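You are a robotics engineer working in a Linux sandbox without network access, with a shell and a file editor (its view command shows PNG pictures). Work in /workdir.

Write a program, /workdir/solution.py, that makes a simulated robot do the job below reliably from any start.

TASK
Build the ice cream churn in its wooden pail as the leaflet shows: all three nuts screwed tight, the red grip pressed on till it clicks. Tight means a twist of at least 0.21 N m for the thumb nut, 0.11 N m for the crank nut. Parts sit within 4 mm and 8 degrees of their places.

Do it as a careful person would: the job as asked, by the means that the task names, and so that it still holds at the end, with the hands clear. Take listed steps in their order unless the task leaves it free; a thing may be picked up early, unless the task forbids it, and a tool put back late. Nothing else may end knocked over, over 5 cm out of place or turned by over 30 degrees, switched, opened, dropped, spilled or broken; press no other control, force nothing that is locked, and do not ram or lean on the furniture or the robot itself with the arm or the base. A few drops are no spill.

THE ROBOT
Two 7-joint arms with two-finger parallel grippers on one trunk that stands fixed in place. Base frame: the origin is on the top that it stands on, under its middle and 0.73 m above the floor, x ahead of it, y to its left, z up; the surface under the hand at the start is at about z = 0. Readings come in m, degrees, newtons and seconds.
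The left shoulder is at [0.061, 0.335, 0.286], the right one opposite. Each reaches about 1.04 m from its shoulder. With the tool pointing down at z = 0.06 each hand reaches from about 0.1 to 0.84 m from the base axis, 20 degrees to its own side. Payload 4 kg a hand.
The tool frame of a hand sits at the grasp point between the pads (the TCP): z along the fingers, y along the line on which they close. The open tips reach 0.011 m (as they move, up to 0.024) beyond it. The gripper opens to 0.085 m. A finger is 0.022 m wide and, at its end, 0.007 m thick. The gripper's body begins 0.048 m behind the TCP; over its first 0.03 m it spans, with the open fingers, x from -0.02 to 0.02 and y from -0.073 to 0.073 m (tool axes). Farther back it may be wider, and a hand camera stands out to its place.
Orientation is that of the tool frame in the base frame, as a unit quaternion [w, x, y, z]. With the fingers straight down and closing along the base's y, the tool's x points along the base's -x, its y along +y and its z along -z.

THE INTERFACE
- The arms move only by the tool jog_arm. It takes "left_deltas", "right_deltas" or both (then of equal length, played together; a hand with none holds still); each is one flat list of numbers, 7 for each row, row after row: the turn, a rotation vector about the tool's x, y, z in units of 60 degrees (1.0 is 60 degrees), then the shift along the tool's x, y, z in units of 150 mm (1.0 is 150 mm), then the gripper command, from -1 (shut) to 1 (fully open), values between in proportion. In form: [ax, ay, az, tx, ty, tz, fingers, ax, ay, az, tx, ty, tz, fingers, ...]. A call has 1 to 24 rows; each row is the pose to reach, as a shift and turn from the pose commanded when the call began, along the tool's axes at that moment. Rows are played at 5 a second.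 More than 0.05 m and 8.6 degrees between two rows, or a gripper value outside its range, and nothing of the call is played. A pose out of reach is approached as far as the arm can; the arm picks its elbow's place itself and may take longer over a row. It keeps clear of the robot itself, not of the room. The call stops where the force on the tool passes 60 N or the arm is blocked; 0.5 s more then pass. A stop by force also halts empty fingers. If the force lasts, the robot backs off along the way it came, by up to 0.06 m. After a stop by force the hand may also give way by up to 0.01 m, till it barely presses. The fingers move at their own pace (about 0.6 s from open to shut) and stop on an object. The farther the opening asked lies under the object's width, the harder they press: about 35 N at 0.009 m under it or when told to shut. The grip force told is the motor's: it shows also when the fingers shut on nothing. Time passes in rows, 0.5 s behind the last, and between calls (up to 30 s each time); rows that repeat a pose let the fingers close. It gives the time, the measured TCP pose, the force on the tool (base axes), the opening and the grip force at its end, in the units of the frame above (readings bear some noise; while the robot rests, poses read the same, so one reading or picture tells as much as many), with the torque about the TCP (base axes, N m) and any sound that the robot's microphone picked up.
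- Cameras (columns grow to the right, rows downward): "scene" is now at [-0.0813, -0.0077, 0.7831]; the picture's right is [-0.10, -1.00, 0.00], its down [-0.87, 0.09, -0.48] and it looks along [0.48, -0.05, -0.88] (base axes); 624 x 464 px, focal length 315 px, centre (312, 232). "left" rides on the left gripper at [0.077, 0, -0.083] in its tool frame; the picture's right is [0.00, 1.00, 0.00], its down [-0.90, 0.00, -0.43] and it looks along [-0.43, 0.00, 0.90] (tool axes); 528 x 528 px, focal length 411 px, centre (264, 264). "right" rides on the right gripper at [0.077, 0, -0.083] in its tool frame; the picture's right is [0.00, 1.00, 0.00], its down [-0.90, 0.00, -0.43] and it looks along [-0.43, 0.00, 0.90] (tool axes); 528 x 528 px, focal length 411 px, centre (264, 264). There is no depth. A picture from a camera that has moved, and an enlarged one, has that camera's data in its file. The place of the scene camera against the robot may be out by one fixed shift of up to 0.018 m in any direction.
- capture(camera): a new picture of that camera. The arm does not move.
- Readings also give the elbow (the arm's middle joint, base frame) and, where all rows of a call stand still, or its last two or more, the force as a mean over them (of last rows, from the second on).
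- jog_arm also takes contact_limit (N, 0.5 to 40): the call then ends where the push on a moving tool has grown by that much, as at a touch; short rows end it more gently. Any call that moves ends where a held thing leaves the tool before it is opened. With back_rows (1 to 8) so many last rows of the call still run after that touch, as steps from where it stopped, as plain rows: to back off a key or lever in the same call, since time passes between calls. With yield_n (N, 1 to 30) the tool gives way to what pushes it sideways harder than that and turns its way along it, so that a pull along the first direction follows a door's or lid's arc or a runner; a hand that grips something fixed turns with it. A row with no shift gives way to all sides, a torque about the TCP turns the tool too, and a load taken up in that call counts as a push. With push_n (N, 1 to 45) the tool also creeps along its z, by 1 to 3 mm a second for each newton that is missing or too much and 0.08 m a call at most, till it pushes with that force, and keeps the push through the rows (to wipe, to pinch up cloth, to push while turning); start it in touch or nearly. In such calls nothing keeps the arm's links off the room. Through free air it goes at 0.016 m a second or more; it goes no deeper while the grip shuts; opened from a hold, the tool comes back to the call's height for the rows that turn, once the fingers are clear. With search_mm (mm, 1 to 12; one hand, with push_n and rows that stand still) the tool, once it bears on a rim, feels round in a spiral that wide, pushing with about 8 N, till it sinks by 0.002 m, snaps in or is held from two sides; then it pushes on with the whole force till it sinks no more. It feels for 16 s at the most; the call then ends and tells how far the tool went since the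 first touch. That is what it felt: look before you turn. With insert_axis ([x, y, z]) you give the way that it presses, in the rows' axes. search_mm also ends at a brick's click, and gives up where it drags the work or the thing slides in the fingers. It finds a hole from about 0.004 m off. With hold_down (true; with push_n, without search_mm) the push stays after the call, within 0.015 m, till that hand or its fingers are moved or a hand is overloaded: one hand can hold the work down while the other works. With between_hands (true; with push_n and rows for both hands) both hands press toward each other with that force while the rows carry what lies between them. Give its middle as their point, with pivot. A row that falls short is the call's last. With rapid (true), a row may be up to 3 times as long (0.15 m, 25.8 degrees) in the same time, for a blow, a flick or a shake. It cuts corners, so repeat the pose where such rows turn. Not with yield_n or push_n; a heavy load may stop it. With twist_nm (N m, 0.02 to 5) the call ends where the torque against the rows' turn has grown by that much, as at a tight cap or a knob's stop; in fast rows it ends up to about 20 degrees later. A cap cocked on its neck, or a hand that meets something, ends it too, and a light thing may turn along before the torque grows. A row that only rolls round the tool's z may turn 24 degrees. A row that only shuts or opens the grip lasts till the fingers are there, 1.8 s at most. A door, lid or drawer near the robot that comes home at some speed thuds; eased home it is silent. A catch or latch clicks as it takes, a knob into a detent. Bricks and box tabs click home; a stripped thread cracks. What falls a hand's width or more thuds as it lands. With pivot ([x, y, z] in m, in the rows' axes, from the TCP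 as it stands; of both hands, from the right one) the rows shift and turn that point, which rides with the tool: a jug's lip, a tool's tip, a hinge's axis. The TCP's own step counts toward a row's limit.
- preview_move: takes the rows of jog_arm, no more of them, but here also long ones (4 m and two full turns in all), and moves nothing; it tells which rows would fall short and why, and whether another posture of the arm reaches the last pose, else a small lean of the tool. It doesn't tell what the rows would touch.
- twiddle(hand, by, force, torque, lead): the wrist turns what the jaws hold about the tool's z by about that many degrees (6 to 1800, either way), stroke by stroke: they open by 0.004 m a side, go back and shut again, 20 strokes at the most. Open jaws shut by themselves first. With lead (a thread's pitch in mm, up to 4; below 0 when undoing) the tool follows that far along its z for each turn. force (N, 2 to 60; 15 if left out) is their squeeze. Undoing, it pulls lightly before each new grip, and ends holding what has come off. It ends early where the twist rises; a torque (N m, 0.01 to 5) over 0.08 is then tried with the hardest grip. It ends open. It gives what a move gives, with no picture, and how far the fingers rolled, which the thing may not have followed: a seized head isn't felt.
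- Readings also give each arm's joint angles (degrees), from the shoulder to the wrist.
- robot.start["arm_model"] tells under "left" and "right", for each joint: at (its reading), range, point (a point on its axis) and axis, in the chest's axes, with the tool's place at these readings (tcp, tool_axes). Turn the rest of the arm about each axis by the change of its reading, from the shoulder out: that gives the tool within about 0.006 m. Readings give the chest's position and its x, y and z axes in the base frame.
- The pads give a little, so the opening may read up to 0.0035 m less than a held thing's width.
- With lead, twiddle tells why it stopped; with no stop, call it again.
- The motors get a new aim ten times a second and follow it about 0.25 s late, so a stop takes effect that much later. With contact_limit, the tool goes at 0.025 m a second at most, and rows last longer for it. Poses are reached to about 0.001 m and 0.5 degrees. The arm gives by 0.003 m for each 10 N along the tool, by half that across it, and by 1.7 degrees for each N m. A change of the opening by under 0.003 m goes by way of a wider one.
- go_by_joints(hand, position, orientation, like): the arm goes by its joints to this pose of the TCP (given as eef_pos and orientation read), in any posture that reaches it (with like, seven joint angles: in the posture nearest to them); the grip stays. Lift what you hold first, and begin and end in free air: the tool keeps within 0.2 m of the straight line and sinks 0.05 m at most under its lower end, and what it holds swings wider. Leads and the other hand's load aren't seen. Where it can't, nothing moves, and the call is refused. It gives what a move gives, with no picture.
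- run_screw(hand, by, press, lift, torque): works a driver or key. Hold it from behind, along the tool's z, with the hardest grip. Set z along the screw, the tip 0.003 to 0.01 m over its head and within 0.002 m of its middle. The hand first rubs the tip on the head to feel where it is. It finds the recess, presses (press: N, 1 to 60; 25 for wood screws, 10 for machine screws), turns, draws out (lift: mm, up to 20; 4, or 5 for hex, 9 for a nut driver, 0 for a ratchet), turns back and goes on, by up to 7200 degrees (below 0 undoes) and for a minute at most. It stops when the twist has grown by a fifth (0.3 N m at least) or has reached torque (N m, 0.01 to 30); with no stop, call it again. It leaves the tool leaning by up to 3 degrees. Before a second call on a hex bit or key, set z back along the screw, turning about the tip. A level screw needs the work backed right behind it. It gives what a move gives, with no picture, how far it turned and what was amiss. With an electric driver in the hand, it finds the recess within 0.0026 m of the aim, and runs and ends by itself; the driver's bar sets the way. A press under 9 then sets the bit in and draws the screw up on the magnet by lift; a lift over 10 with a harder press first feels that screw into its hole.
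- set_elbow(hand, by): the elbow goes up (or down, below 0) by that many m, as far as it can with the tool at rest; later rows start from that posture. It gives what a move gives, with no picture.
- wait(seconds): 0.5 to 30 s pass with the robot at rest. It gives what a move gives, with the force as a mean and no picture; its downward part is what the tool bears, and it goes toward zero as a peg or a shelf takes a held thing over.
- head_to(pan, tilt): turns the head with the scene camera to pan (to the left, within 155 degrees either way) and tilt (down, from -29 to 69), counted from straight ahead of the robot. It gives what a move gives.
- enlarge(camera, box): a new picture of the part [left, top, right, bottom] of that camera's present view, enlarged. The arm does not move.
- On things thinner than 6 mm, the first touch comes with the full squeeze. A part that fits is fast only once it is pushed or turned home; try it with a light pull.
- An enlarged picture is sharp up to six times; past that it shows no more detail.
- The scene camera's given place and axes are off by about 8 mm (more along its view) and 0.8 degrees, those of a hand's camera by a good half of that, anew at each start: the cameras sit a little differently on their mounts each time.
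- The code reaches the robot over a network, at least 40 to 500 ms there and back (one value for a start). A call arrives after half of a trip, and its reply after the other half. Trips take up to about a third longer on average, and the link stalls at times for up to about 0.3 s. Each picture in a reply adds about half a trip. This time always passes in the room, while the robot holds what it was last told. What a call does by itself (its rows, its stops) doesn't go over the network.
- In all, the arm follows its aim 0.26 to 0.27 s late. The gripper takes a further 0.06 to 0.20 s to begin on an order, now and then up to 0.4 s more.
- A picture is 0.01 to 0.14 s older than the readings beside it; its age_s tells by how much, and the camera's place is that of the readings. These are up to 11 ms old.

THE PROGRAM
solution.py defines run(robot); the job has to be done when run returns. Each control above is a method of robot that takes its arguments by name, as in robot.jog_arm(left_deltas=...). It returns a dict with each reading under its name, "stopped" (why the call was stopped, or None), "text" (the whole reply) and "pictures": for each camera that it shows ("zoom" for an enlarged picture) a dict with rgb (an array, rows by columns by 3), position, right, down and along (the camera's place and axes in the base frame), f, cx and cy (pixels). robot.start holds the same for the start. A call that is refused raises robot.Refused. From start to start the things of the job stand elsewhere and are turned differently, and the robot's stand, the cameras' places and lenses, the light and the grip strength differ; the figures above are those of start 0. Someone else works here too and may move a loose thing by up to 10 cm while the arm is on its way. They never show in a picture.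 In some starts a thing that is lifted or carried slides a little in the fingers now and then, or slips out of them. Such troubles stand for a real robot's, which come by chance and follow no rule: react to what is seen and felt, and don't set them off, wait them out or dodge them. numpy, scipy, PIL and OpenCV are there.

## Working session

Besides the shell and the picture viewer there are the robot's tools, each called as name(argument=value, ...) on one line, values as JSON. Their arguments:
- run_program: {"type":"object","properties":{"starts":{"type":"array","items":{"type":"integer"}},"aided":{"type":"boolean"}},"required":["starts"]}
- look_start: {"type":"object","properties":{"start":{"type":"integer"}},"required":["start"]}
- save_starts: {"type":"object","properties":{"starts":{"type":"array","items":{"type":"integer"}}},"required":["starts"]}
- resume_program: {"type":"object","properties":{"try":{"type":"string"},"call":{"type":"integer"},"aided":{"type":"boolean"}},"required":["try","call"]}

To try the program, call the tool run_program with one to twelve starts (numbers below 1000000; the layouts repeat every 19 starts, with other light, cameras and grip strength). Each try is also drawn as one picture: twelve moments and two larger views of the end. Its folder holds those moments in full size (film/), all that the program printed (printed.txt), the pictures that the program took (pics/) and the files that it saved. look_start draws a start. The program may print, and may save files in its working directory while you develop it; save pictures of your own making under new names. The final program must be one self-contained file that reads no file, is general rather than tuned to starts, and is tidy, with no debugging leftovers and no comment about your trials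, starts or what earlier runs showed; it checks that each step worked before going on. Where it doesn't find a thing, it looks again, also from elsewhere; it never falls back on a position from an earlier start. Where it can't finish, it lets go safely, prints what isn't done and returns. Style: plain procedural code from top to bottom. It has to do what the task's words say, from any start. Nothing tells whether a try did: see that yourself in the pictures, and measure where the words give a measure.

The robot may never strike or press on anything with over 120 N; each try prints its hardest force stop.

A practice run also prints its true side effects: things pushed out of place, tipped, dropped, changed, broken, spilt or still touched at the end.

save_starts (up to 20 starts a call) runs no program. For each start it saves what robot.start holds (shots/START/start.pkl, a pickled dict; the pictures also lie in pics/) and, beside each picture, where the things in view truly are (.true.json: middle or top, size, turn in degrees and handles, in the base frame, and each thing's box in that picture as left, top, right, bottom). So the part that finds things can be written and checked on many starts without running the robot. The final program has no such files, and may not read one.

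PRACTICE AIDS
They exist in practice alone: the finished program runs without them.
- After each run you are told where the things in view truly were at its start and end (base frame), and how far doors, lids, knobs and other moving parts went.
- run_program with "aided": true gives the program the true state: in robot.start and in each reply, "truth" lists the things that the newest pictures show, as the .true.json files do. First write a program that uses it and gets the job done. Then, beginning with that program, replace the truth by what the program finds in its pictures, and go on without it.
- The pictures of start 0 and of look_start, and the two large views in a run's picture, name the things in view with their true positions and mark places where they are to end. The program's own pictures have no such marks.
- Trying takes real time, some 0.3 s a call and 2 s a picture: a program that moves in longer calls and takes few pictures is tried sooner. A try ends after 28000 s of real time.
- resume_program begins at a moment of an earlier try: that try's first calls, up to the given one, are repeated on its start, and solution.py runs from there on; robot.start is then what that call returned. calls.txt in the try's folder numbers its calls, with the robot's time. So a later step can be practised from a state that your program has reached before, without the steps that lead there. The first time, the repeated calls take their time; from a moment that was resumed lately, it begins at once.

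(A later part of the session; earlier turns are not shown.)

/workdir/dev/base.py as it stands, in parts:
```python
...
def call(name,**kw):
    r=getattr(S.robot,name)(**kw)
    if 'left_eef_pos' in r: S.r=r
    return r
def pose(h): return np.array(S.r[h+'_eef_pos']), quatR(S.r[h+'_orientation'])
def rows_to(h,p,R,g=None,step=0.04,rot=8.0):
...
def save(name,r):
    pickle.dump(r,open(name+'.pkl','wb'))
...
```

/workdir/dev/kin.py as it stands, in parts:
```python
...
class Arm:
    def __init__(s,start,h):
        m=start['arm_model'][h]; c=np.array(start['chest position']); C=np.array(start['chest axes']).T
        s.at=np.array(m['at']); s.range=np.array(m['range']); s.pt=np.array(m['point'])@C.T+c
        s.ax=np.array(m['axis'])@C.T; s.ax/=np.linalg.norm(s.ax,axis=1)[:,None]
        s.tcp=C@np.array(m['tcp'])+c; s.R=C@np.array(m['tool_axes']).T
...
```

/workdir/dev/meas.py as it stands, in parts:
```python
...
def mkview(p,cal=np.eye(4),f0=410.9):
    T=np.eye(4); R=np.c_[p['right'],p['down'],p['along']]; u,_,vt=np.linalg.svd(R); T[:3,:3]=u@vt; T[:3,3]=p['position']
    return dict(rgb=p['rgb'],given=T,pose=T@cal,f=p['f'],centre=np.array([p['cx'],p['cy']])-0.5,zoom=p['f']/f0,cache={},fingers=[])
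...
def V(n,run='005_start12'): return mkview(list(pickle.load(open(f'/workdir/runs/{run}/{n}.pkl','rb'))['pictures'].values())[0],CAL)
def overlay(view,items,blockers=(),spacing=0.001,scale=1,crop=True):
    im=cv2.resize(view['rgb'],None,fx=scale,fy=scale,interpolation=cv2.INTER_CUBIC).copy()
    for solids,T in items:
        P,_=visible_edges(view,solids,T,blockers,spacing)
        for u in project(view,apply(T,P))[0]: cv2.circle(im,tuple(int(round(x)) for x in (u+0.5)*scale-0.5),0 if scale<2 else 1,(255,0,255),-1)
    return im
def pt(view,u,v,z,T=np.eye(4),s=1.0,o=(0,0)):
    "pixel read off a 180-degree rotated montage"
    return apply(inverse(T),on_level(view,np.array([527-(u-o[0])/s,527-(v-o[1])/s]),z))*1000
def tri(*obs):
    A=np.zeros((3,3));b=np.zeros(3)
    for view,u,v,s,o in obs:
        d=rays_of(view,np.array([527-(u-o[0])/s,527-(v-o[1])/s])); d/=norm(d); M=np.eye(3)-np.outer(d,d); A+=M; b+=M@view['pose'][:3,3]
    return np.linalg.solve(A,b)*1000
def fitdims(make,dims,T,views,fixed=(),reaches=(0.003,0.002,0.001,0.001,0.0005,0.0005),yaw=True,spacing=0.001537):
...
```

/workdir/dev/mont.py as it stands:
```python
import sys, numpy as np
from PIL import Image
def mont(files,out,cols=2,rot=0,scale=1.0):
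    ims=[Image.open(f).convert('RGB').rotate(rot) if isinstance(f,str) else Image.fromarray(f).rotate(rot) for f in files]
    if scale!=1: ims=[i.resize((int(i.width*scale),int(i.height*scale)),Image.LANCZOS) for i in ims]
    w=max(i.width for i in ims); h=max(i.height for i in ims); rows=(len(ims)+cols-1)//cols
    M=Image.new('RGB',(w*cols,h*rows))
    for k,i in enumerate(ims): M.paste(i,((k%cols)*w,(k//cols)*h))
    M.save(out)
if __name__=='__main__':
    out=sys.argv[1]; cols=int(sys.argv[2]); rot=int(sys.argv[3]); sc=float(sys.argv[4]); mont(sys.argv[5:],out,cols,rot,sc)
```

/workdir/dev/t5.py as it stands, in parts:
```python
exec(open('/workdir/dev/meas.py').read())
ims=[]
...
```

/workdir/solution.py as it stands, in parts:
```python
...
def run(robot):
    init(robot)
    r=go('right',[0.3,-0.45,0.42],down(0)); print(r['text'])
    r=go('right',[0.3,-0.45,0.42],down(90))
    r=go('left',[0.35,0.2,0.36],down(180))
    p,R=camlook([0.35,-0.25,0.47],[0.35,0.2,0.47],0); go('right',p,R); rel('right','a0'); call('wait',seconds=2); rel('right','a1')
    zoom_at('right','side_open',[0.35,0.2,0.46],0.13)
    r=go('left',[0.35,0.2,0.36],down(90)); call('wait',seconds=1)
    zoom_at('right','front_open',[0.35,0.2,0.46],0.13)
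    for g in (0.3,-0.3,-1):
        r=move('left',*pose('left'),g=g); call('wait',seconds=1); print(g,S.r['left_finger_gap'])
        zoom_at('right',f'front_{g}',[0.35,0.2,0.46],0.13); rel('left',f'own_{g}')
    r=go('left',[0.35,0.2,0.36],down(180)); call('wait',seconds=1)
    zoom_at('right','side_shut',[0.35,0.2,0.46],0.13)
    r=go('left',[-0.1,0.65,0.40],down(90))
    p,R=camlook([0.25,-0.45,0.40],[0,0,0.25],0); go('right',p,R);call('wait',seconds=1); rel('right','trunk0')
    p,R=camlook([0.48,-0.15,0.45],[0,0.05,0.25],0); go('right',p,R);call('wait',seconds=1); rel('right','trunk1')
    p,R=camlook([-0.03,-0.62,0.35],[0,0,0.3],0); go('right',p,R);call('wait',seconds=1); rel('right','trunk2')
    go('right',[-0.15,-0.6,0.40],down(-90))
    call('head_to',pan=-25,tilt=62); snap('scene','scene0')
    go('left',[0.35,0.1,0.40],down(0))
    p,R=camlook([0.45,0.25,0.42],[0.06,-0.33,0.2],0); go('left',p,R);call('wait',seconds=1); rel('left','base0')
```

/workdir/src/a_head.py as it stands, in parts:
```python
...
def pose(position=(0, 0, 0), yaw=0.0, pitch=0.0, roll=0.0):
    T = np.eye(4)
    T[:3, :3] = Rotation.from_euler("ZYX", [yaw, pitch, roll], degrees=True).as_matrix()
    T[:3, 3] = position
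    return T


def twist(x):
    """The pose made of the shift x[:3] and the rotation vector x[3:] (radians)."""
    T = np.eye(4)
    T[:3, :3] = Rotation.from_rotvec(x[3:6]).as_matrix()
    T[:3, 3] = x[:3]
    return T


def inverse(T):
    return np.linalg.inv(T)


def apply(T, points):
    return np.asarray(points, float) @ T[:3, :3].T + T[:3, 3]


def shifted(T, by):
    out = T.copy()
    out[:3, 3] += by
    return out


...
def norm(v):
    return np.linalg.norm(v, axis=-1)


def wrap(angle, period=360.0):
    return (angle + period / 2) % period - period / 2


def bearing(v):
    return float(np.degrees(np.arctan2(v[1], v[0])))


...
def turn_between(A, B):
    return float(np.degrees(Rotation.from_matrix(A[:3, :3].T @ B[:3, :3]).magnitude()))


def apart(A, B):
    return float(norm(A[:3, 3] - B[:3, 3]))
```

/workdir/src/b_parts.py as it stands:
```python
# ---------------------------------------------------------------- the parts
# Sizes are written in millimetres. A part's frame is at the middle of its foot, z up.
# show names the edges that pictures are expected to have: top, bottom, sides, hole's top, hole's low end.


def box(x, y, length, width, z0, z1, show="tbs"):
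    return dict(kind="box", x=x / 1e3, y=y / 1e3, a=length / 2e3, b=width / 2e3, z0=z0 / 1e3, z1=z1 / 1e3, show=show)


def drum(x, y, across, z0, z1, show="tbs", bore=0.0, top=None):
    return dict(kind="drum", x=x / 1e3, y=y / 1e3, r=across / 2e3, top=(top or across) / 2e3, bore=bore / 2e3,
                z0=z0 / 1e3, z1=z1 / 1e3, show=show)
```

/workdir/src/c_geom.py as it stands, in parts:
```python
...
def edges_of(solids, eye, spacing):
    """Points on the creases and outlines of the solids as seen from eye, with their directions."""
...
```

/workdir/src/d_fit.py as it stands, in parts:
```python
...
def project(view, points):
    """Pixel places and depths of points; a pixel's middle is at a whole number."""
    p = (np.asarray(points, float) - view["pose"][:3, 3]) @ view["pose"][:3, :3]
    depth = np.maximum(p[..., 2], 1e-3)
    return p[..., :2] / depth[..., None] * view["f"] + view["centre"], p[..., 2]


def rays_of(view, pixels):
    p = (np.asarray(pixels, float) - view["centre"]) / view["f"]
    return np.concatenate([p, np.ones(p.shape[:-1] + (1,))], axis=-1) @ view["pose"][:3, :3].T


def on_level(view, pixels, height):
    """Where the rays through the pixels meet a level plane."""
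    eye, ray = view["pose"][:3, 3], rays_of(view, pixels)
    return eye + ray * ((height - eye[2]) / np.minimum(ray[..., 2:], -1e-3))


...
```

View /workdir/view/a.png

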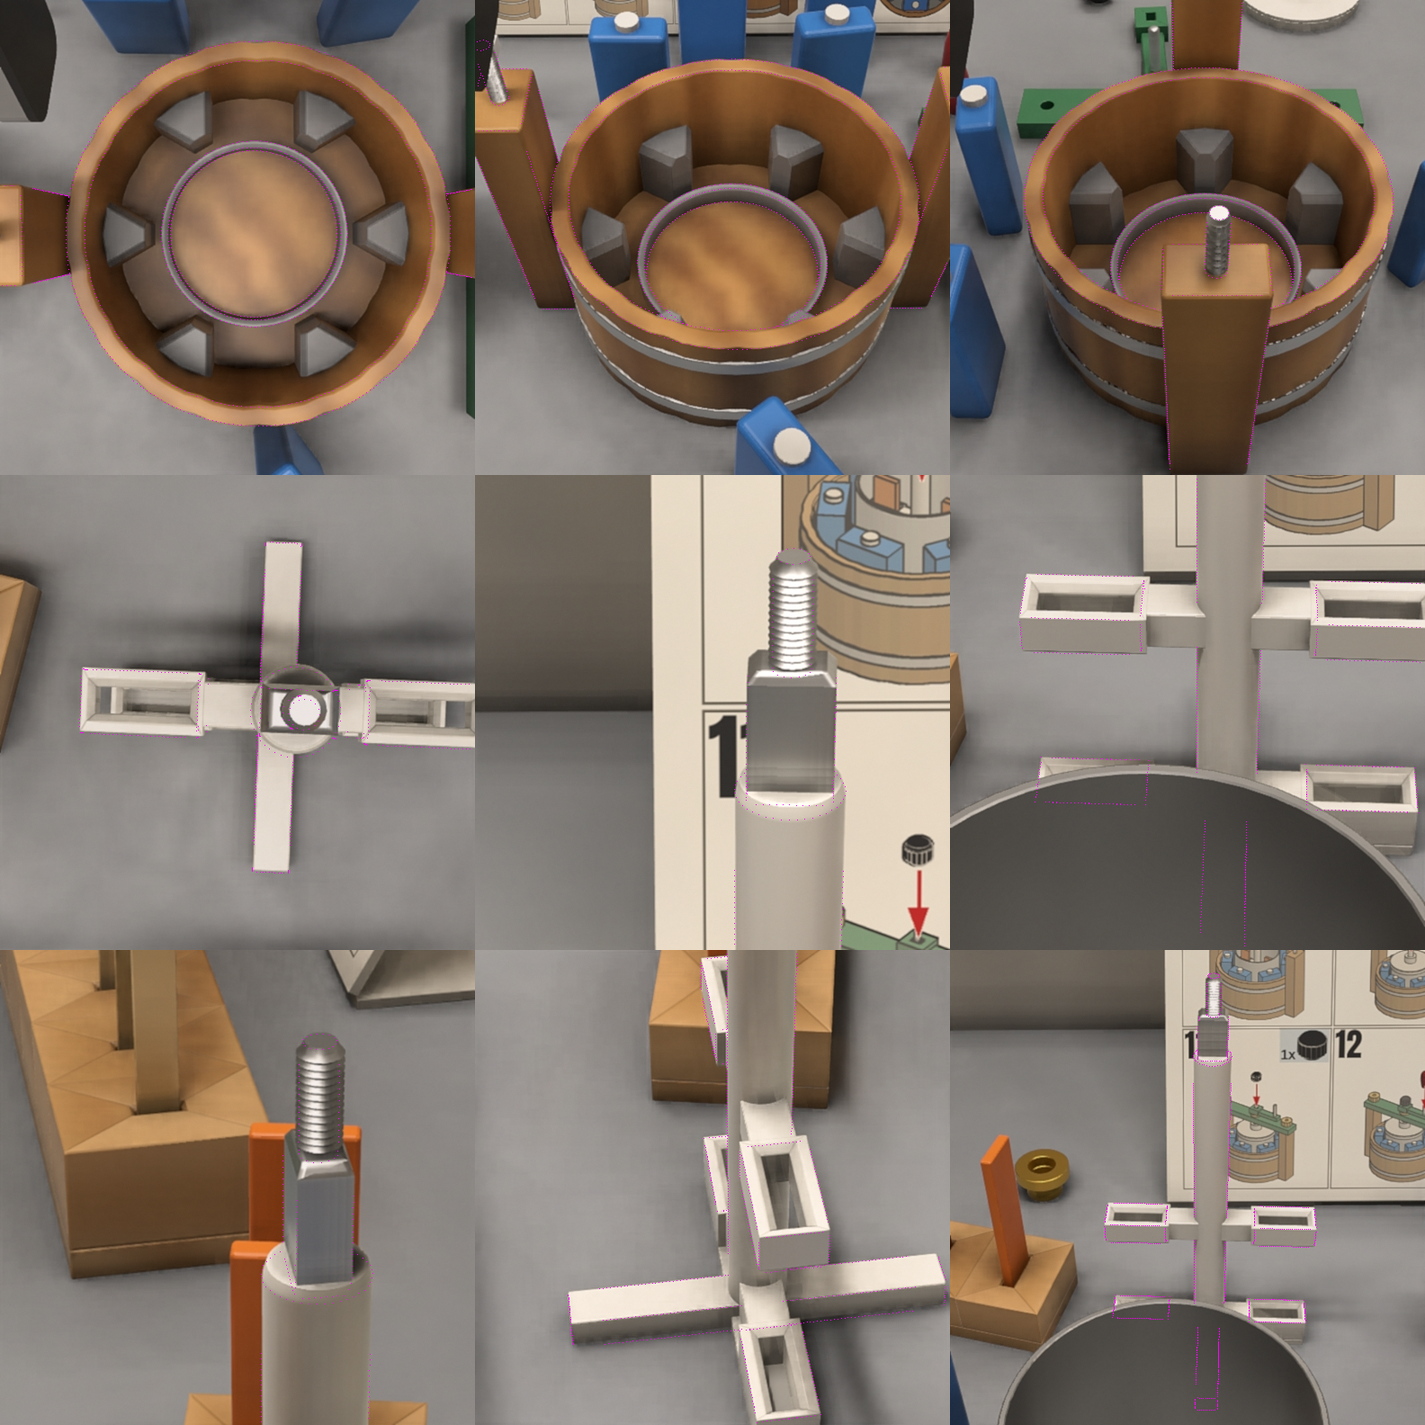

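```bash
cd /workdir; cat > dev/t6.py <<'EOF'
exec(open('/workdir/dev/meas.py').read())
ims=[]
def do(make,d0,T,names,show,**kw):
    vs=[V(n) for n in names.split()]
    d,T=fitdims(make,d0,T,vs,spacing=0.00103,**kw)
    for k in show:
        v=vs[k]; im=overlay(v,[(make(**d),T)],scale=2)
        px=project(v,apply(T,edges_of(make(**d),np.array([9,9,9.]),0.002)[0]))[0]*2
        c=(px.min(0)+px.max(0))/2; w=int(max(np.ptp(px,axis=0))*0.6)
        ims.append(cv2.resize(cv2.getRectSubPix(im,(2*w,2*w),tuple(c)),(400,400),interpolation=cv2.INTER_AREA))
def pack(l,w,h,c,t): return [box(0,0,l,w,0,h),drum(0,0,c,h,t)]
do(pack,dict(l=45,w=21,h=90,c=14,t=95),pose((0.451,-0.139,0),-91),'cal0 cal1 cal2 cal3 cal5 pailobl_0 w1',[5])
do(pack,dict(l=45,w=21,h=90,c=14,t=95),pose((0.198,-0.22,0),-143),'pailobl_0 w1 pailtop_0',[])
def can(D,d,H,f): return [drum(0,0,D,0,H,'tbsh',d),drum(0,0,d,0,f,'t')]
do(can,dict(D=98,d=95,H=108,f=2),pose((0.33,0.006,0),0),'cantop_0 canobl_0 w1 dashobl_1 dashobl_0 dashobl2_0',[0],reaches=(0.002,0.001,0.001,0.0005,0.0005),yaw=False)
def slats(l,w,t,gap,L,W,H): return [box(0,gap/2,l,w,H,t,'ts'),box(0,-gap/2,l,w,H,t,'ts'),box(0,0,L,W,0,H)]
do(slats,dict(l=20,w=5,t=100,gap=40,L=46,W=80,H=30),pose((0.478,0.099,0),-15),'slatobl_0 slattop_0 dashobl_0 dashobl2_0 dashobl2_1 dashobl2_2',[0],reaches=(0.004,0.003,0.002,0.001,0.001,0.0005))
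def bush(D,z,H,d,b): return [drum(0,0,D,z,H,'tbsh',b),drum(0,0,d,0,z,'bs',b)]
do(bush,dict(D=30,z=12,H=19,d=20,b=15),pose((0.564,0.08,0),0),'slatobl_1 slattop_1 slatobl_0 dashobl_0 dashobl2_0 w1',[0,4],reaches=(0.002,0.001,0.001,0.0005,0.0005),yaw=False)
def nut(D,H,b): return [drum(0,0,D,0,H,'tbsh',b)]
do(nut,dict(D=29.5,H=18,b=9),pose((0.245,0.032,0),0),'nuttop_0 nutobl_0 cantop_0 canobl_0 w1',[1],reaches=(0.002,0.001,0.001,0.0005,0.0005),yaw=False)
def lid(D,z0,H,B,T,b): return [drum(0,0,D,z0,H,'tbs'),drum(0,0,B,H,T,'tbsh',b)]
do(lid,dict(D=106,z0=0,H=10,B=28,T=27,b=15),pose((0.246,-0.515,0),0),'lidobl_0 w0',[0],reaches=(0.003,0.002,0.001,0.001,0.0005),yaw=False)
def bridge(L,W,H,x,d,c): return [box(0,0,L,W,0,H),drum(x,0,d,H,H,'t'),drum(-x,0,d,H,H,'t'),drum(0,0,c,H,H,'t')]
do(bridge,dict(L=240,W=38,H=15,x=101,d=10,c=21),pose((0.339,-0.35,0),0),'cranktop_1 w0 pailobl2_0',[0],reaches=(0.002,0.001,0.001,0.0005))
def crank(hl,hw,hh,al,aw,ah,px,pd,pt,l,w): return [box(0,0,hl,hw,0,hh),box((al+13)/2,0,al-13,aw,0,ah),drum(px,0,pd,ah,pt-1,'bs'),drum(px,0,pd,pt-1,pt,'t',top=5.5),box(0,0,l,w,hh,hh,'t')]
do(crank,dict(hl=28,hw=26,hh=16,al=74,aw=18,ah=9,px=62,pd=8,pt=46,l=12,w=8),pose((0.3706,-0.46,0),95),'cranktop_0 crankobl_0 w0 cranktop_1',[0,1],reaches=(0.003,0.002,0.001,0.001,0.0005))
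mont(ims,'/workdir/view/a.png',4,180,1)
EOF
rm view/a.png; python3 dev/t6.py
```

```text
[ 0.4503 -0.1385] -90.38 l=44.60(0.06) w=19.41(0.07) h=89.01(0.07) c=13.98(0.07) t=95.30(0.12) mad 0.409
[ 0.1977 -0.2197] -143.75 l=40.81(0.19) w=21.16(0.07) h=91.49(0.24) c=14.17(0.10) t=95.13(0.18) mad 0.171
[0.3302 0.0062] 0.0 D=96.27(0.04) d=92.79(0.04) H=108.72(0.05) f=5.89(0.18) mad 0.241
[0.4772 0.0994] -14.79 l=19.59(0.03) w=3.69(0.04) t=100.67(0.05) gap=39.98(0.04) L=47.88(0.03) W=79.63(0.06) H=28.37(0.04) mad 0.121
[0.5629 0.0803] 0.0 D=29.85(0.04) z=12.76(0.07) H=19.00(0.07) d=17.88(0.13) b=15.01(0.07) mad 0.114
[0.2451 0.0322] 0.0 D=28.49(0.05) H=19.50(0.10) b=9.00(0.09) mad 0.27
[ 0.2451 -0.5142] -0.0 D=105.84(0.04) z0=0.65(0.13) H=10.96(0.07) B=29.59(0.06) T=26.93(0.09) b=15.56(0.11) mad 0.125
[ 0.338  -0.3492] -0.0 L=240.38(0.09) W=37.54(0.04) H=14.87(0.06) x=101.02(0.09) d=9.36(0.12) c=21.40(0.12) mad 0.153
[ 0.37   -0.4596] 94.53 hl=27.87(0.06) hw=25.66(0.07) hh=15.38(0.08) al=73.24(0.06) aw=17.47(0.05) ah=9.00(0.07) px=61.63(0.06) pd=7.85(0.06) pt=45.83(0.23) l=11.98(0.13) w=8.04(0.11) mad 0.245
```

View /workdir/view/a.png

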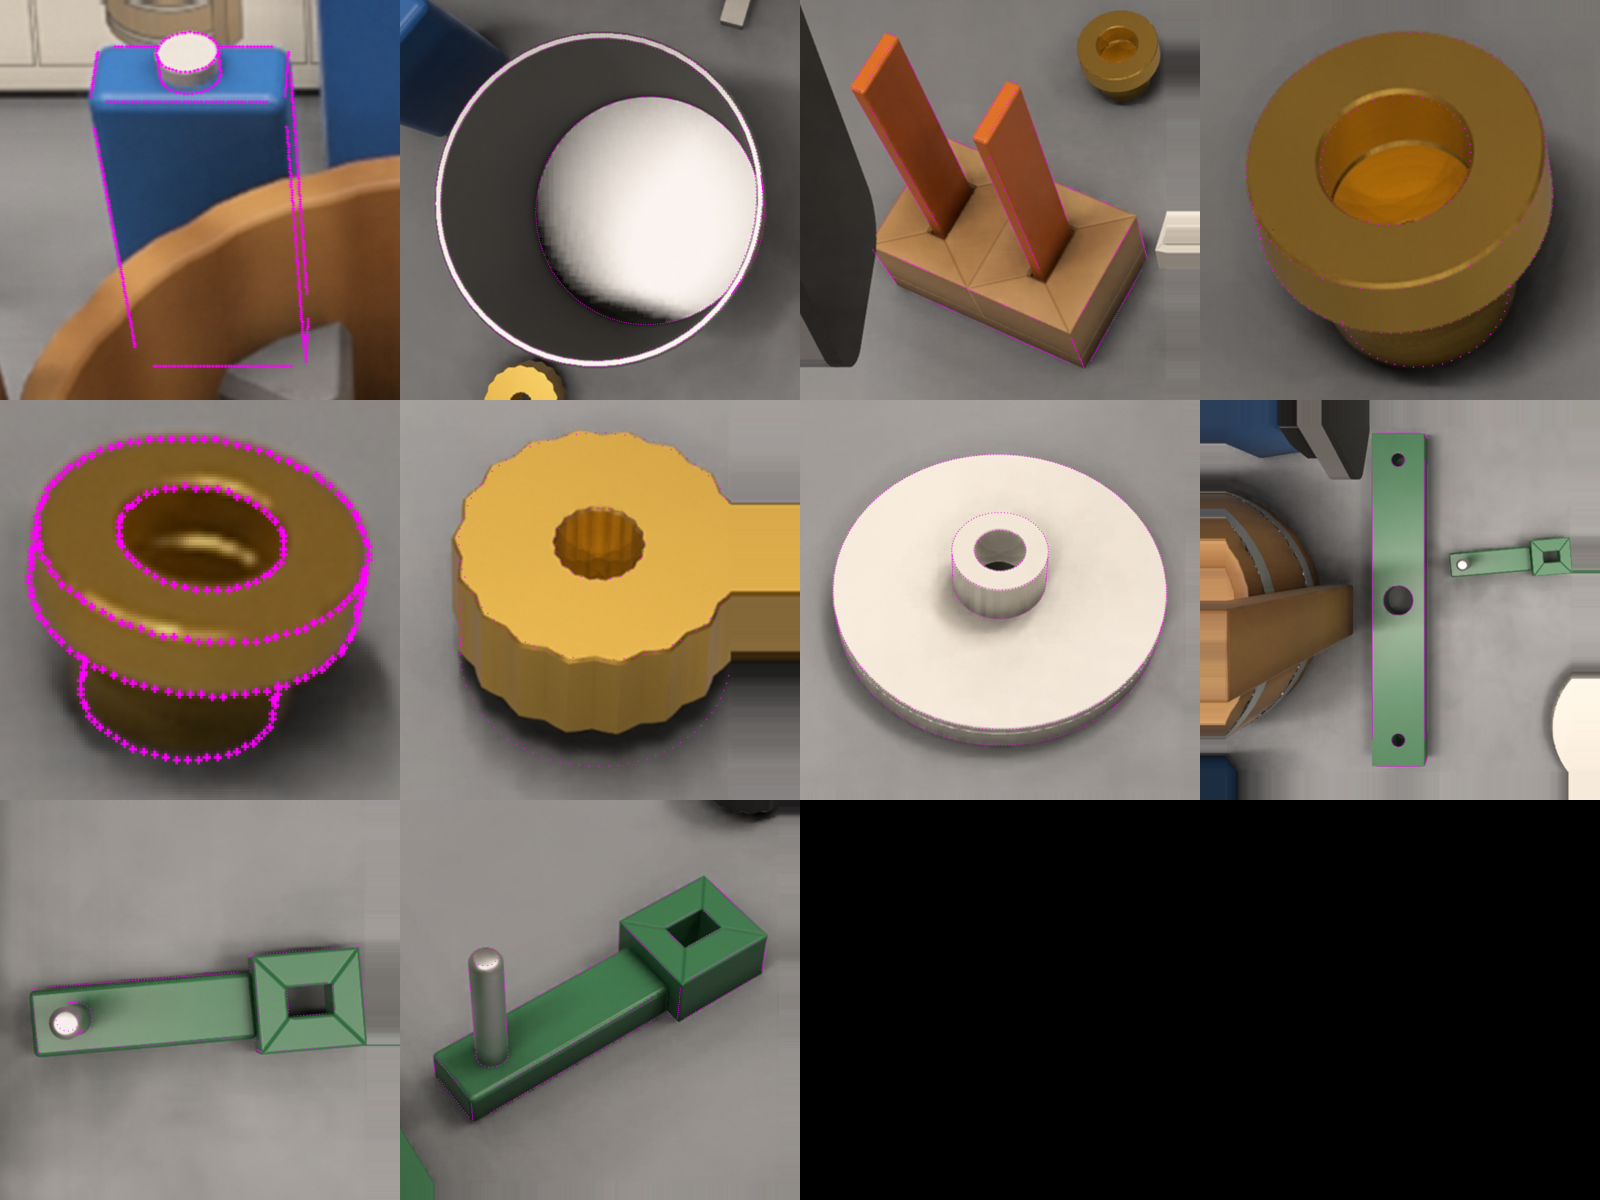

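```bash
cd /workdir
cat > dev/t7.py <<'EOF'
exec(open('/workdir/dev/meas.py').read())
R='007_start12'
t0,t1,t2=V('trunk0',R),V('trunk1',R),V('trunk2',R); o0=(0,950);o1=(475,950)
print('pole foot',tri((t0,240,1277,.9,o0),(t1,688,1292,.9,o1)))
print('bracket front',tri((t0,292,1283,.9,o0),(t1,719,1303,.9,o1)),tri((t0,284,1299,.9,o0),(t1,690,1310,.9,o1)),'rear',tri((t0,198,1255,.9,o0),(t1,668,1250,.9,o1)))
print('foot',pt(t1,658,1330,0.02,s=.9,o=o1),pt(t1,718,1330,0.02,s=.9,o=o1))
# pole top: intersect planes
def plane(v,a,b,o):
    d=[rays_of(v,np.array([527-(u-o[0])/.9,527-(w-o[1])/.9])) for u,w in (a,b)]; return np.cross(*d)
print('pole dir',(lambda d:d/d[2])(np.cross(plane(t0,(240,1277),(168,952),o0),plane(t1,(688,1292),(654,952),o1))))
print('left wall',pt(t0,365,1190,0,s=.9,o=o0),pt(t0,470,1203,0,s=.9,o=o0),'table front',pt(t0,165,1385,0,s=.9,o=o0),pt(t0,312,1240,0,s=.9,o=o0),'floor corner',pt(t1,812,1280,-.73,s=.9,o=o1),pt(t1,752,1240,-.73,s=.9,o=o1))
import pickle
s=pickle.load(open('/workdir/runs/007_start12/scene0.pkl','rb'))['pictures']['scene']
from PIL import Image
Image.fromarray(s['rgb']).resize((1248,928),Image.LANCZOS).save('/workdir/view/a.png')
EOF
python3 dev/t7.py
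```

```text
pole foot [-2.4463  2.1791 90.0892]
bracket front [ 69.869   24.5628 100.616 ] [ 74.8276 -21.8899 103.8866] rear [-77.6805  -7.2925 120.4461]
foot [  3.1793 -52.6803  20.    ] [40.8438 36.1437 20.    ]
pole dir [-0.244  0.009  1.   ]
left wall [ 12.3446 925.593    0.    ] [345.22   937.7134   0.    ] table front [ -46.0542 -141.1836    0.    ] [-19.7918 406.9614   0.    ] floor corner [-850.1925  982.048  -730.    ] [-1354.6481   894.5971  -730.    ]
```

View /workdir/view/a.png

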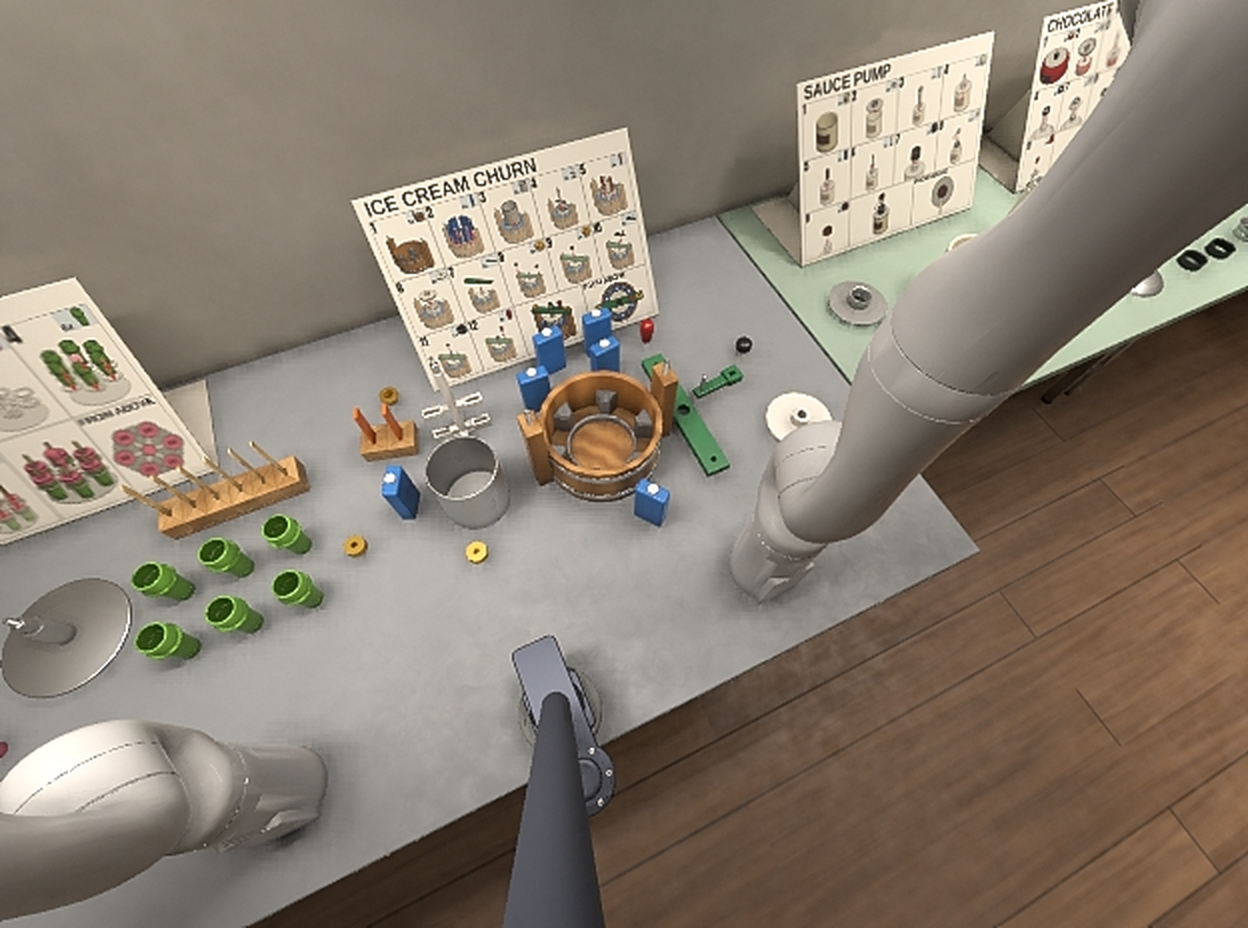

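```bash
cd /workdir
cat >> src/b_parts.py <<'EOF'
PAIL = [drum(0, 0, 179.5, 0, 92, "th", bore=162), drum(0, 0, 170, 0, 12, ""), drum(0, 0, 107, 12, 26, "thl", bore=100)]
for side in (-1, 1):
    PAIL += [box(101 * side, 0, 23, 37.3, 0, 149.8), drum(101 * side, 0, 7.8, 149.8, 177, "bs"),
             drum(101 * side, 0, 7.8, 177, 178.3, "t", top=5.8)]
DASHER = [drum(0, 0, 14, 8, 154, "ts"), box(0, 0, 11, 7, 154, 170.5, "sb"), drum(0, 0, 5.6, 170.5, 184.5, "s"),
          drum(0, 0, 5.6, 184.5, 186, "t", top=4), box(0, 0, 10, 90, 0, 8.3),
          box(0, 0, 38, 10, 65, 74, "t"), box(0, 0, 38, 10, 0, 16, "")]
for side in (-1, 1):
    DASHER += [box(31.7 * side, 0, 25.8, 14, 64.5, 74.5), box(31.7 * side, 0, 25.8, 14, 0, 16.5, "ts")]
SHAPES = {
    "pail": PAIL,
    "pack": [box(0, 0, 44.6, 20.6, 0, 90), drum(0, 0, 14, 90, 95)],
    "can": [drum(0, 0, 96.6, 0, 108.3, "tbsh", bore=93), drum(0, 0, 93, 0, 4, "t")],
    "dasher": DASHER,
    "holder": [box(0, 0, 48, 80, 0, 28.3)],
    "slat": [box(0, 0, 19.7, 4.2, 0, 92)],
    "lid": [drum(0, 0, 106, 0, 11), drum(0, 0, 29.7, 11, 27, "tbsh", bore=15.5)],
    "bridge": [box(0, 0, 240, 37.7, 0, 15), drum(0, 0, 21.4, 15, 15, "t"),
               drum(101, 0, 9.4, 15, 15, "t"), drum(-101, 0, 9.4, 15, 15, "t")],
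    "thumb nut": [drum(0, 0, 28.8, 5, 18, "tbsh", bore=9), drum(0, 0, 16, 0, 5, "", bore=9)],
    "bush": [drum(0, 0, 29.9, 12.7, 19, "tbsh", bore=15), drum(0, 0, 18, 0, 12.7, "bs", bore=15)],
    "crank": [box(0, 0, 27.8, 25.7, 0, 15.5), box(43.6, 0, 59.4, 17.5, 0, 9), box(0, 0, 12, 8, 15.5, 15.5, "t"),
              drum(62, 0, 7.9, 9, 45, "bs"), drum(62, 0, 7.9, 45, 46, "t", top=5.5)],
    "crank nut": [drum(0, 0, 26, 0, 18)],
    "grip": [drum(0, 0, 22, 0, 45)],
}


def reach_of_tips(gap):
    """How far the fingertips lie beyond the TCP at this opening."""
    return 0.024 - 0.0572 * (0.9945 - np.sqrt(1 - (gap / 0.1144 - 0.1045) ** 2))


def hand_solids(gap):
    """The gripper and wrist in the tool frame; the pads come first."""
    g, t = gap * 500, reach_of_tips(gap) * 1000
    solids = [box(0, side * (g + 3.5), 22, 7, t - 38, t) for side in (-1, 1)]
    for side in (-1, 1):
        elbow = 48 - 0.35 * g
        solids += [box(0, side * (g + 11), 22, 8, t - 40, t - 6), box(0, side * (g + 19.5), 36, 33, t - 58, t - 39),
                   box(0, side * (g + 3 + elbow / 2), 38, elbow, -50, t - 58)]
    return solids + [box(0, 0, 40, 128 + 0.6 * g, -104, -48), drum(0, 0, 78, -260, -103),
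                     box(-45, 0, 23, 40, -121, -85), box(82, 0, 37, 27, -121, -86), box(50, 0, 30, 12, -128, -104),
                     box(55, 0, 50, 96, -173, -145)]


EOF
cat > src/e_robot.py <<'EOF'
# ---------------------------------------------------------------- the robot

HANDS = ("right", "left")
FULL_GAP = 0.0854
POINTING_DOWN = pose(pitch=180)
CAMERA_MOUNT = pose((0.0771, 0, -0.0836), pitch=-25.5) @ pose(yaw=90)
TRUNK = [drum(0, 0, 104, 0, 90), box(-18, 0, 190, 54, 85, 127)]
POLE = np.array([[-0.244 * (z - 0.09), 0, z, 0.02 if z < 0.72 else 0.11] for z in np.arange(0.1, 0.85, 0.03)])

rig = {}
world = {}


class Trouble(Exception):
    """A step did not work; the caller may look again and repeat it."""


def call(name, **arguments):
    reply = getattr(rig["robot"], name)(**arguments)
    if "left_eef_pos" in reply:
        rig["now"] = reply
    trace(name, arguments, reply)  #DBG
    return reply


def reading(hand, name):
    return np.array(rig["now"][hand + "_" + name], float)


def read_pose(hand):
    w, x, y, z = reading(hand, "orientation")
    T = pose(reading(hand, "eef_pos"))
    T[:3, :3] = Rotation.from_quat([x, y, z, w]).as_matrix()
    return T


def tool(hand):
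    """The tool's pose, as the hand's camera last bore it out."""
    return read_pose(hand) @ rig["trim"][hand]


def gap_of(hand):
    return float(reading(hand, "finger_gap"))


def jog(hand, targets, gap=None, step=0.045, turn=8.0, rest=0, **options):
    """Moves the tool in straight lines through the poses; gap is the opening asked of the fingers."""
    if gap is not None:
        rig["gap"][hand] = gap
    fingers = float(np.clip(2 * rig["gap"][hand] / FULL_GAP - 1, -1, 1))
    way, last = [], tool(hand)
    for target in targets:
        spin = Rotation.from_matrix(last[:3, :3].T @ target[:3, :3]).as_rotvec()
        count = max(1, int(np.ceil(apart(last, target) / step)), int(np.ceil(np.degrees(norm(spin)) / turn)))
        way += [shifted(last @ twist(np.r_[0, 0, 0, spin * k / count]), (target - last)[:3, 3] * k / count)
                for k in range(1, count + 1)]
        last = target
    way += [last] * rest
    origin = tool(hand)
    while True:
        rows = [inverse(origin) @ T for T in way[:24]]
        flat = [float(v) for T in rows for v in
                (*Rotation.from_matrix(T[:3, :3]).as_rotvec(degrees=True) / 60, *T[:3, 3] / 0.15, fingers)]
        reply = call("jog_arm", **{hand + "_deltas": flat}, **options)
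        if len(way) <= 24 or reply["stopped"]:
            return reply
        origin, way = way[23], way[24:]


def set_fingers(hand, gap):
    return jog(hand, [tool(hand)], gap)


def learn_arms(start):
    chest = np.array(start["chest position"])
    rig["arm"] = {}
    for hand in HANDS:
        model = start["arm_model"][hand]
        points = np.array(model["point"]) + chest
        shoulder = np.r_[points[0, :2], points[1, 2]]
        rig["arm"][hand] = dict(shoulder=shoulder, sense=np.sign(model["axis"][0][2]), limits=np.array(model["range"]),
                                lengths=norm(np.diff([points[1], points[3], points[5], model["tcp"] + chest], axis=0)))


def about(axis, angle):
    c, s = np.cos(np.radians(angle)), np.sin(np.radians(angle))
    return np.array([[c, -s, 0], [s, c, 0], [0, 0, 1]] if axis == "z" else [[c, 0, s], [0, 1, 0], [-s, 0, c]])


def zyz_angles(R):
    """The turns about z, y and z that make up R, with the last kept within a quarter turn."""
    last = wrap(np.degrees(np.arctan2(R[2, 1], -R[2, 0])), 180) if np.hypot(R[2, 0], R[2, 1]) > 1e-6 else 0.0
    R = R @ about("z", -last)
    return np.degrees(np.arctan2(-R[0, 1], R[1, 1])), np.degrees(np.arctan2(-R[2, 0], R[2, 2])), last


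def forward(hand, q):
    """The tool's pose and the places of shoulder, elbow and wrist at these joint angles."""
    arm = rig["arm"][hand]
    k = arm["sense"]
    R, joints = about("z", k * q[0]), [arm["shoulder"]]
    for length, bend, roll in zip(arm["lengths"], q[1::2], q[2::2]):
        R = R @ about("y", bend) @ about("z", -k * roll)
        joints.append(joints[-1] + length * R[:, 2])
    T = np.eye(4)
    T[:3, :3], T[:3, 3] = R @ about("z", 180), joints[3]
    return T, np.array(joints[:3])


def joints_for(hand, T, swivel=0.0):
    """Joint angles that reach T with the elbow up, swung out by swivel; None if there are none."""
    arm = rig["arm"][hand]
    upper, fore, wrist_to_tcp = arm["lengths"]
    line = T[:3, 3] - wrist_to_tcp * T[:3, 2] - arm["shoulder"]
    span = norm(line)
    if not upper - fore < span < upper + fore:
        return None
    bend = np.degrees(np.arccos((span ** 2 - upper ** 2 - fore ** 2) / (2 * upper * fore)))
    lift = np.degrees(np.arccos((span ** 2 + upper ** 2 - fore ** 2) / (2 * upper * span)))
    R = (about("z", bearing(line)) @ about("y", np.degrees(np.arccos(line[2] / span))) @ about("z", swivel)
         @ about("y", -lift))
    a1, a2, a3 = zyz_angles(R)
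    a7, a6, a5 = zyz_angles(((R @ about("y", bend)).T @ T[:3, :3] @ about("z", 180)).T)
    k = arm["sense"]
    return np.array([k * a1, a2, -k * a3, bend, k * a5, -a6, k * a7])


def joint_room(hand, q):
    """How many degrees the tightest joint is from the end of its travel."""
    limits = rig["arm"][hand]["limits"] + np.array([[0, 0]] * 3 + [[10, 0]] + [[0, 0]] * 3)
    return float(min((q - limits[:, 0]).min(), (limits[:, 1] - q).min()))


def arm_balls(hand, q):
    """Balls (x, y, z, radius) that cover the upper arm, the forearm and the wrist."""
    T, (shoulder, elbow, wrist) = forward(hand, q)
    links = ((shoulder, elbow, 9, 0.06), (elbow, wrist, 8, 0.052), (wrist, T[:3, 3] - 0.24 * T[:3, 2], 2, 0.045))
    return np.vstack([np.c_[np.linspace(a, b, n), np.full(n, r)] for a, b, n, r in links])


def column_of(hand):
    x, y, z = rig["arm"][hand]["shoulder"] * 1000
    return [drum(x, y, 98, 0, z), drum(x, y, 140, z - 55, z + 50)]


def other(hand):
    return HANDS[1 - HANDS.index(hand)]


# ---------------------------------------------------------------- pictures


def camera_pose(picture):
    u, _, vt = np.linalg.svd(np.c_[picture["right"], picture["down"], picture["along"]])
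    T = pose(picture["position"])
    T[:3, :3] = u @ vt
    return T


def take(camera, window=None):
    """A new picture, or an enlarged part of one, with its camera's true pose."""
    if window is None:
        picture = call("capture", camera=camera)["pictures"][camera]
    else:
        picture = call("enlarge", camera=camera, box=[int(v) for v in window])["pictures"]["zoom"]
    given = camera_pose(picture)
    view = dict(camera=camera, rgb=np.asarray(picture["rgb"], np.uint8), given=given, pose=given @ rig["mount"][camera],
                f=picture["f"], centre=np.array([picture["cx"], picture["cy"]]) - 0.5, cache={}, fingers=[],
                zoom=picture["f"] / rig["lens"][camera]["f"])
    if camera in HANDS:
        view["tool"] = given @ inverse(CAMERA_MOUNT)
        view["fingers"] = [(hand_solids(gap_of(camera))[:9], view["tool"])]
        rig["trim"][camera] = inverse(read_pose(camera)) @ view["tool"]
    keep_view(view)  #DBG
    return view


def eye_of(hand, T):
    """The view, without a picture, that the hand's camera has with the tool at T."""
    return dict(rig["lens"][hand], pose=T @ CAMERA_MOUNT @ rig["mount"][hand], fingers=[])


def take_close(hand, points):
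    """A picture of the hand's camera, enlarged as far as it keeps these points in."""
    eye = eye_of(hand, tool(hand))
    pixels = project(eye, points)[0]
    full = eye["rgb"].shape[0]
    low, high = np.clip(pixels.min(0) - 6, 0, full), np.clip(pixels.max(0) + 6, 0, full)
    size = int(max((high - low).max(), full / 4))
    if size > 0.85 * full:
        return take(hand)
    corner = np.clip((low + high - size) // 2, 0, full - size)
    return take(hand, [*corner, *(corner + size)])


def connect(robot):
    start = robot.start
    rig.clear()
    rig.update(robot=robot, now=start, gap={}, trim={}, mount={}, lens={}, held={})
    for camera, picture in start["pictures"].items():
        rig["lens"][camera] = dict(f=picture["f"], centre=np.array([picture["cx"], picture["cy"]]) - 0.5,
                                   rgb=np.asarray(picture["rgb"]))
        rig["mount"][camera] = np.eye(4)
    for hand in HANDS:
        rig["gap"][hand], rig["trim"][hand], rig["held"][hand] = FULL_GAP, np.eye(4), None
    learn_arms(start)


EOF
cat > dev/t8.py <<'EOF'
import pickle
for f in ['a_head','b_parts','c_geom','d_fit','e_robot']: exec(open(f'/workdir/src/{f}.py').read())
np.set_printoptions(precision=4,suppress=True,linewidth=160)
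class R: pass
for k in (0,5,14):
    r=R(); r.start=pickle.load(open(f'/workdir/shots/{k}/start.pkl','rb')); connect(r)
    for h in HANDS:
        q=reading(h,'joint angles'); T,_=forward(h,q); print(rig['arm'][h]['lengths'],apart(T,tool(h)),turn_between(T,tool(h)), (inverse(CAMERA_MOUNT)@inverse(tool(h))@camera_pose(r.start['pictures'][h]))[:3].round(3).ravel())
        for sw in (0,30):
            q=joints_for(h,tool(h)@pose(pitch=10,roll=15),sw); T,_=forward(h,q); print('   ',q,apart(T,tool(h)),turn_between(T,tool(h)@pose(pitch=10,roll=15)))
# leaflet geometry from the scene picture
s=pickle.load(open('/workdir/runs/007_start12/scene0.pkl','rb'))['pictures']['scene']
v=dict(pose=camera_pose(s),f=s['f'],centre=np.array([s['cx'],s['cy']])-0.5)
for C in ([(440,390),(660,315),(627,129),(352,200)],[(803,265),(972,208),(994,32),(798,84)]):
    C=(np.array(C)+0.5)/2-0.5
    def res(x):
        T=pose((x[0],x[1],0),x[2],x[3]); P=[(0,x[4]/2,0),(0,-x[4]/2,0),(0,-x[4]/2,x[5]),(0,x[4]/2,x[5])]
        return (project(v,apply(T,P))[0]-C).ravel()
    o=least_squares(res,[0.56,-0.3,0,20,0.4,0.3]); print(o.x,o.fun)
print(on_level(v,np.array([[720,215],[400,317],[978,550],[246,926]])/2,0))
EOF
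python3 dev/t8.py
```

```text
[0.4209 0.3144 0.3095] 0.01556123379925473 0.09938165606679092 [ 1.    -0.     0.001 -0.     0.     1.    -0.003 -0.    -0.001  0.003  1.    -0.   ]
    [ 22.531   12.9958  -0.      86.1715  10.1579  95.5963 158.4536] 1.2412670766236366e-16 2.4763039001866668e-14
    [-23.7891  23.5919 -69.0305  86.1715  25.7628 102.8245 136.1643] 2.2887833992611187e-16 7.076380554756399e-14
[0.4208 0.3144 0.3095] 0.006828835738698976 0.044441509206840694 [ 1.     0.     0.    -0.001 -0.     1.    -0.002 -0.001 -0.     0.002  1.    -0.   ]
    [ 18.8578  23.1716   0.      84.0656 -17.8169  77.867  164.3779] 1.1443916996305594e-16 1.0275196115257586e-14
    [  52.048    31.2434   54.6354   84.0656  -39.9045   88.9314 -175.6486] 2.3592239273284576e-16 1.7573874980563898e-14
[0.4209 0.3145 0.3095] 0.008447492042695804 0.07736331174451767 [ 1.     0.     0.    -0.001 -0.     1.     0.001  0.001 -0.    -0.001  1.     0.   ]
    [ -14.2784   21.568    -0.       71.782    17.0054   92.4623 -164.5346] 2.9893669801409083e-16 2.2572347936139162e-14
    [-45.6364  28.6339 -54.725   71.782   37.3666 101.6256 177.6531] 2.9893669801409083e-16 3.109637838876489e-14
[0.4208 0.3145 0.3095] 0.0019471400883044662 0.03563357274465263 [ 1.     0.     0.    -0.001 -0.     1.     0.     0.001 -0.    -0.     1.     0.   ]
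    [ 32.8761  32.0075   0.      51.9126 -18.0596  95.8039 143.9191] 3.3766115072321297e-16 2.5331752423909848e-14
    [ 51.3331  36.1446  43.2565  51.9126 -42.0177 103.277  156.958 ] 3.284083995358298e-16 4.1483618145772826e-14
[0.4208 0.3144 0.3095] 0.0017717062365590168 0.021598929865582695 [ 1.    -0.001  0.002  0.     0.001  1.     0.001  0.    -0.002 -0.001  1.    -0.   ]
    [ 47.0069  33.1704  -0.      67.7777   3.1059  96.7478 134.1977] 2.320383136634458e-16 3.6339077954918854e-14
    [ 24.664   38.6337 -44.7374  67.7777  23.5618 101.1521 115.5568] 1.1739862079479962e-16 2.7212132385559187e-14
[0.4209 0.3145 0.3095] 0.00973348684316958 0.10038061352774828 [ 1.    -0.001  0.002  0.001  0.001  1.     0.001 -0.002 -0.002 -0.001  1.    -0.   ]
    [ -23.6688   31.1701    0.       63.9197   -9.9206   99.9109 -158.0729] 3.925231146709438e-16 3.5491446381120975e-14
    [  -1.3649   36.446    45.5249   63.9197  -30.1073  106.1099 -140.7474] 4.335559509131367e-16 3.392867064448343e-14
[ 0.5377 -0.1903 -1.1426 29.5383  0.4118  0.2995] [-1.2345  0.512  -0.2629  0.0721  0.0073 -0.8574  1.2107  0.3027]
[ 0.525  -0.9043 -1.4395 30.3289  0.4037  0.294 ] [ 0.0697 -0.0624 -0.0455  0.0555  0.0432 -0.0473 -0.0631  0.0526]
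[[ 0.7187 -0.6282  0.    ]
 [ 0.7267  0.0304  0.    ]
 [-0.06   -0.6122  0.    ]
 [-0.0576  0.4054 -0.    ]]
```

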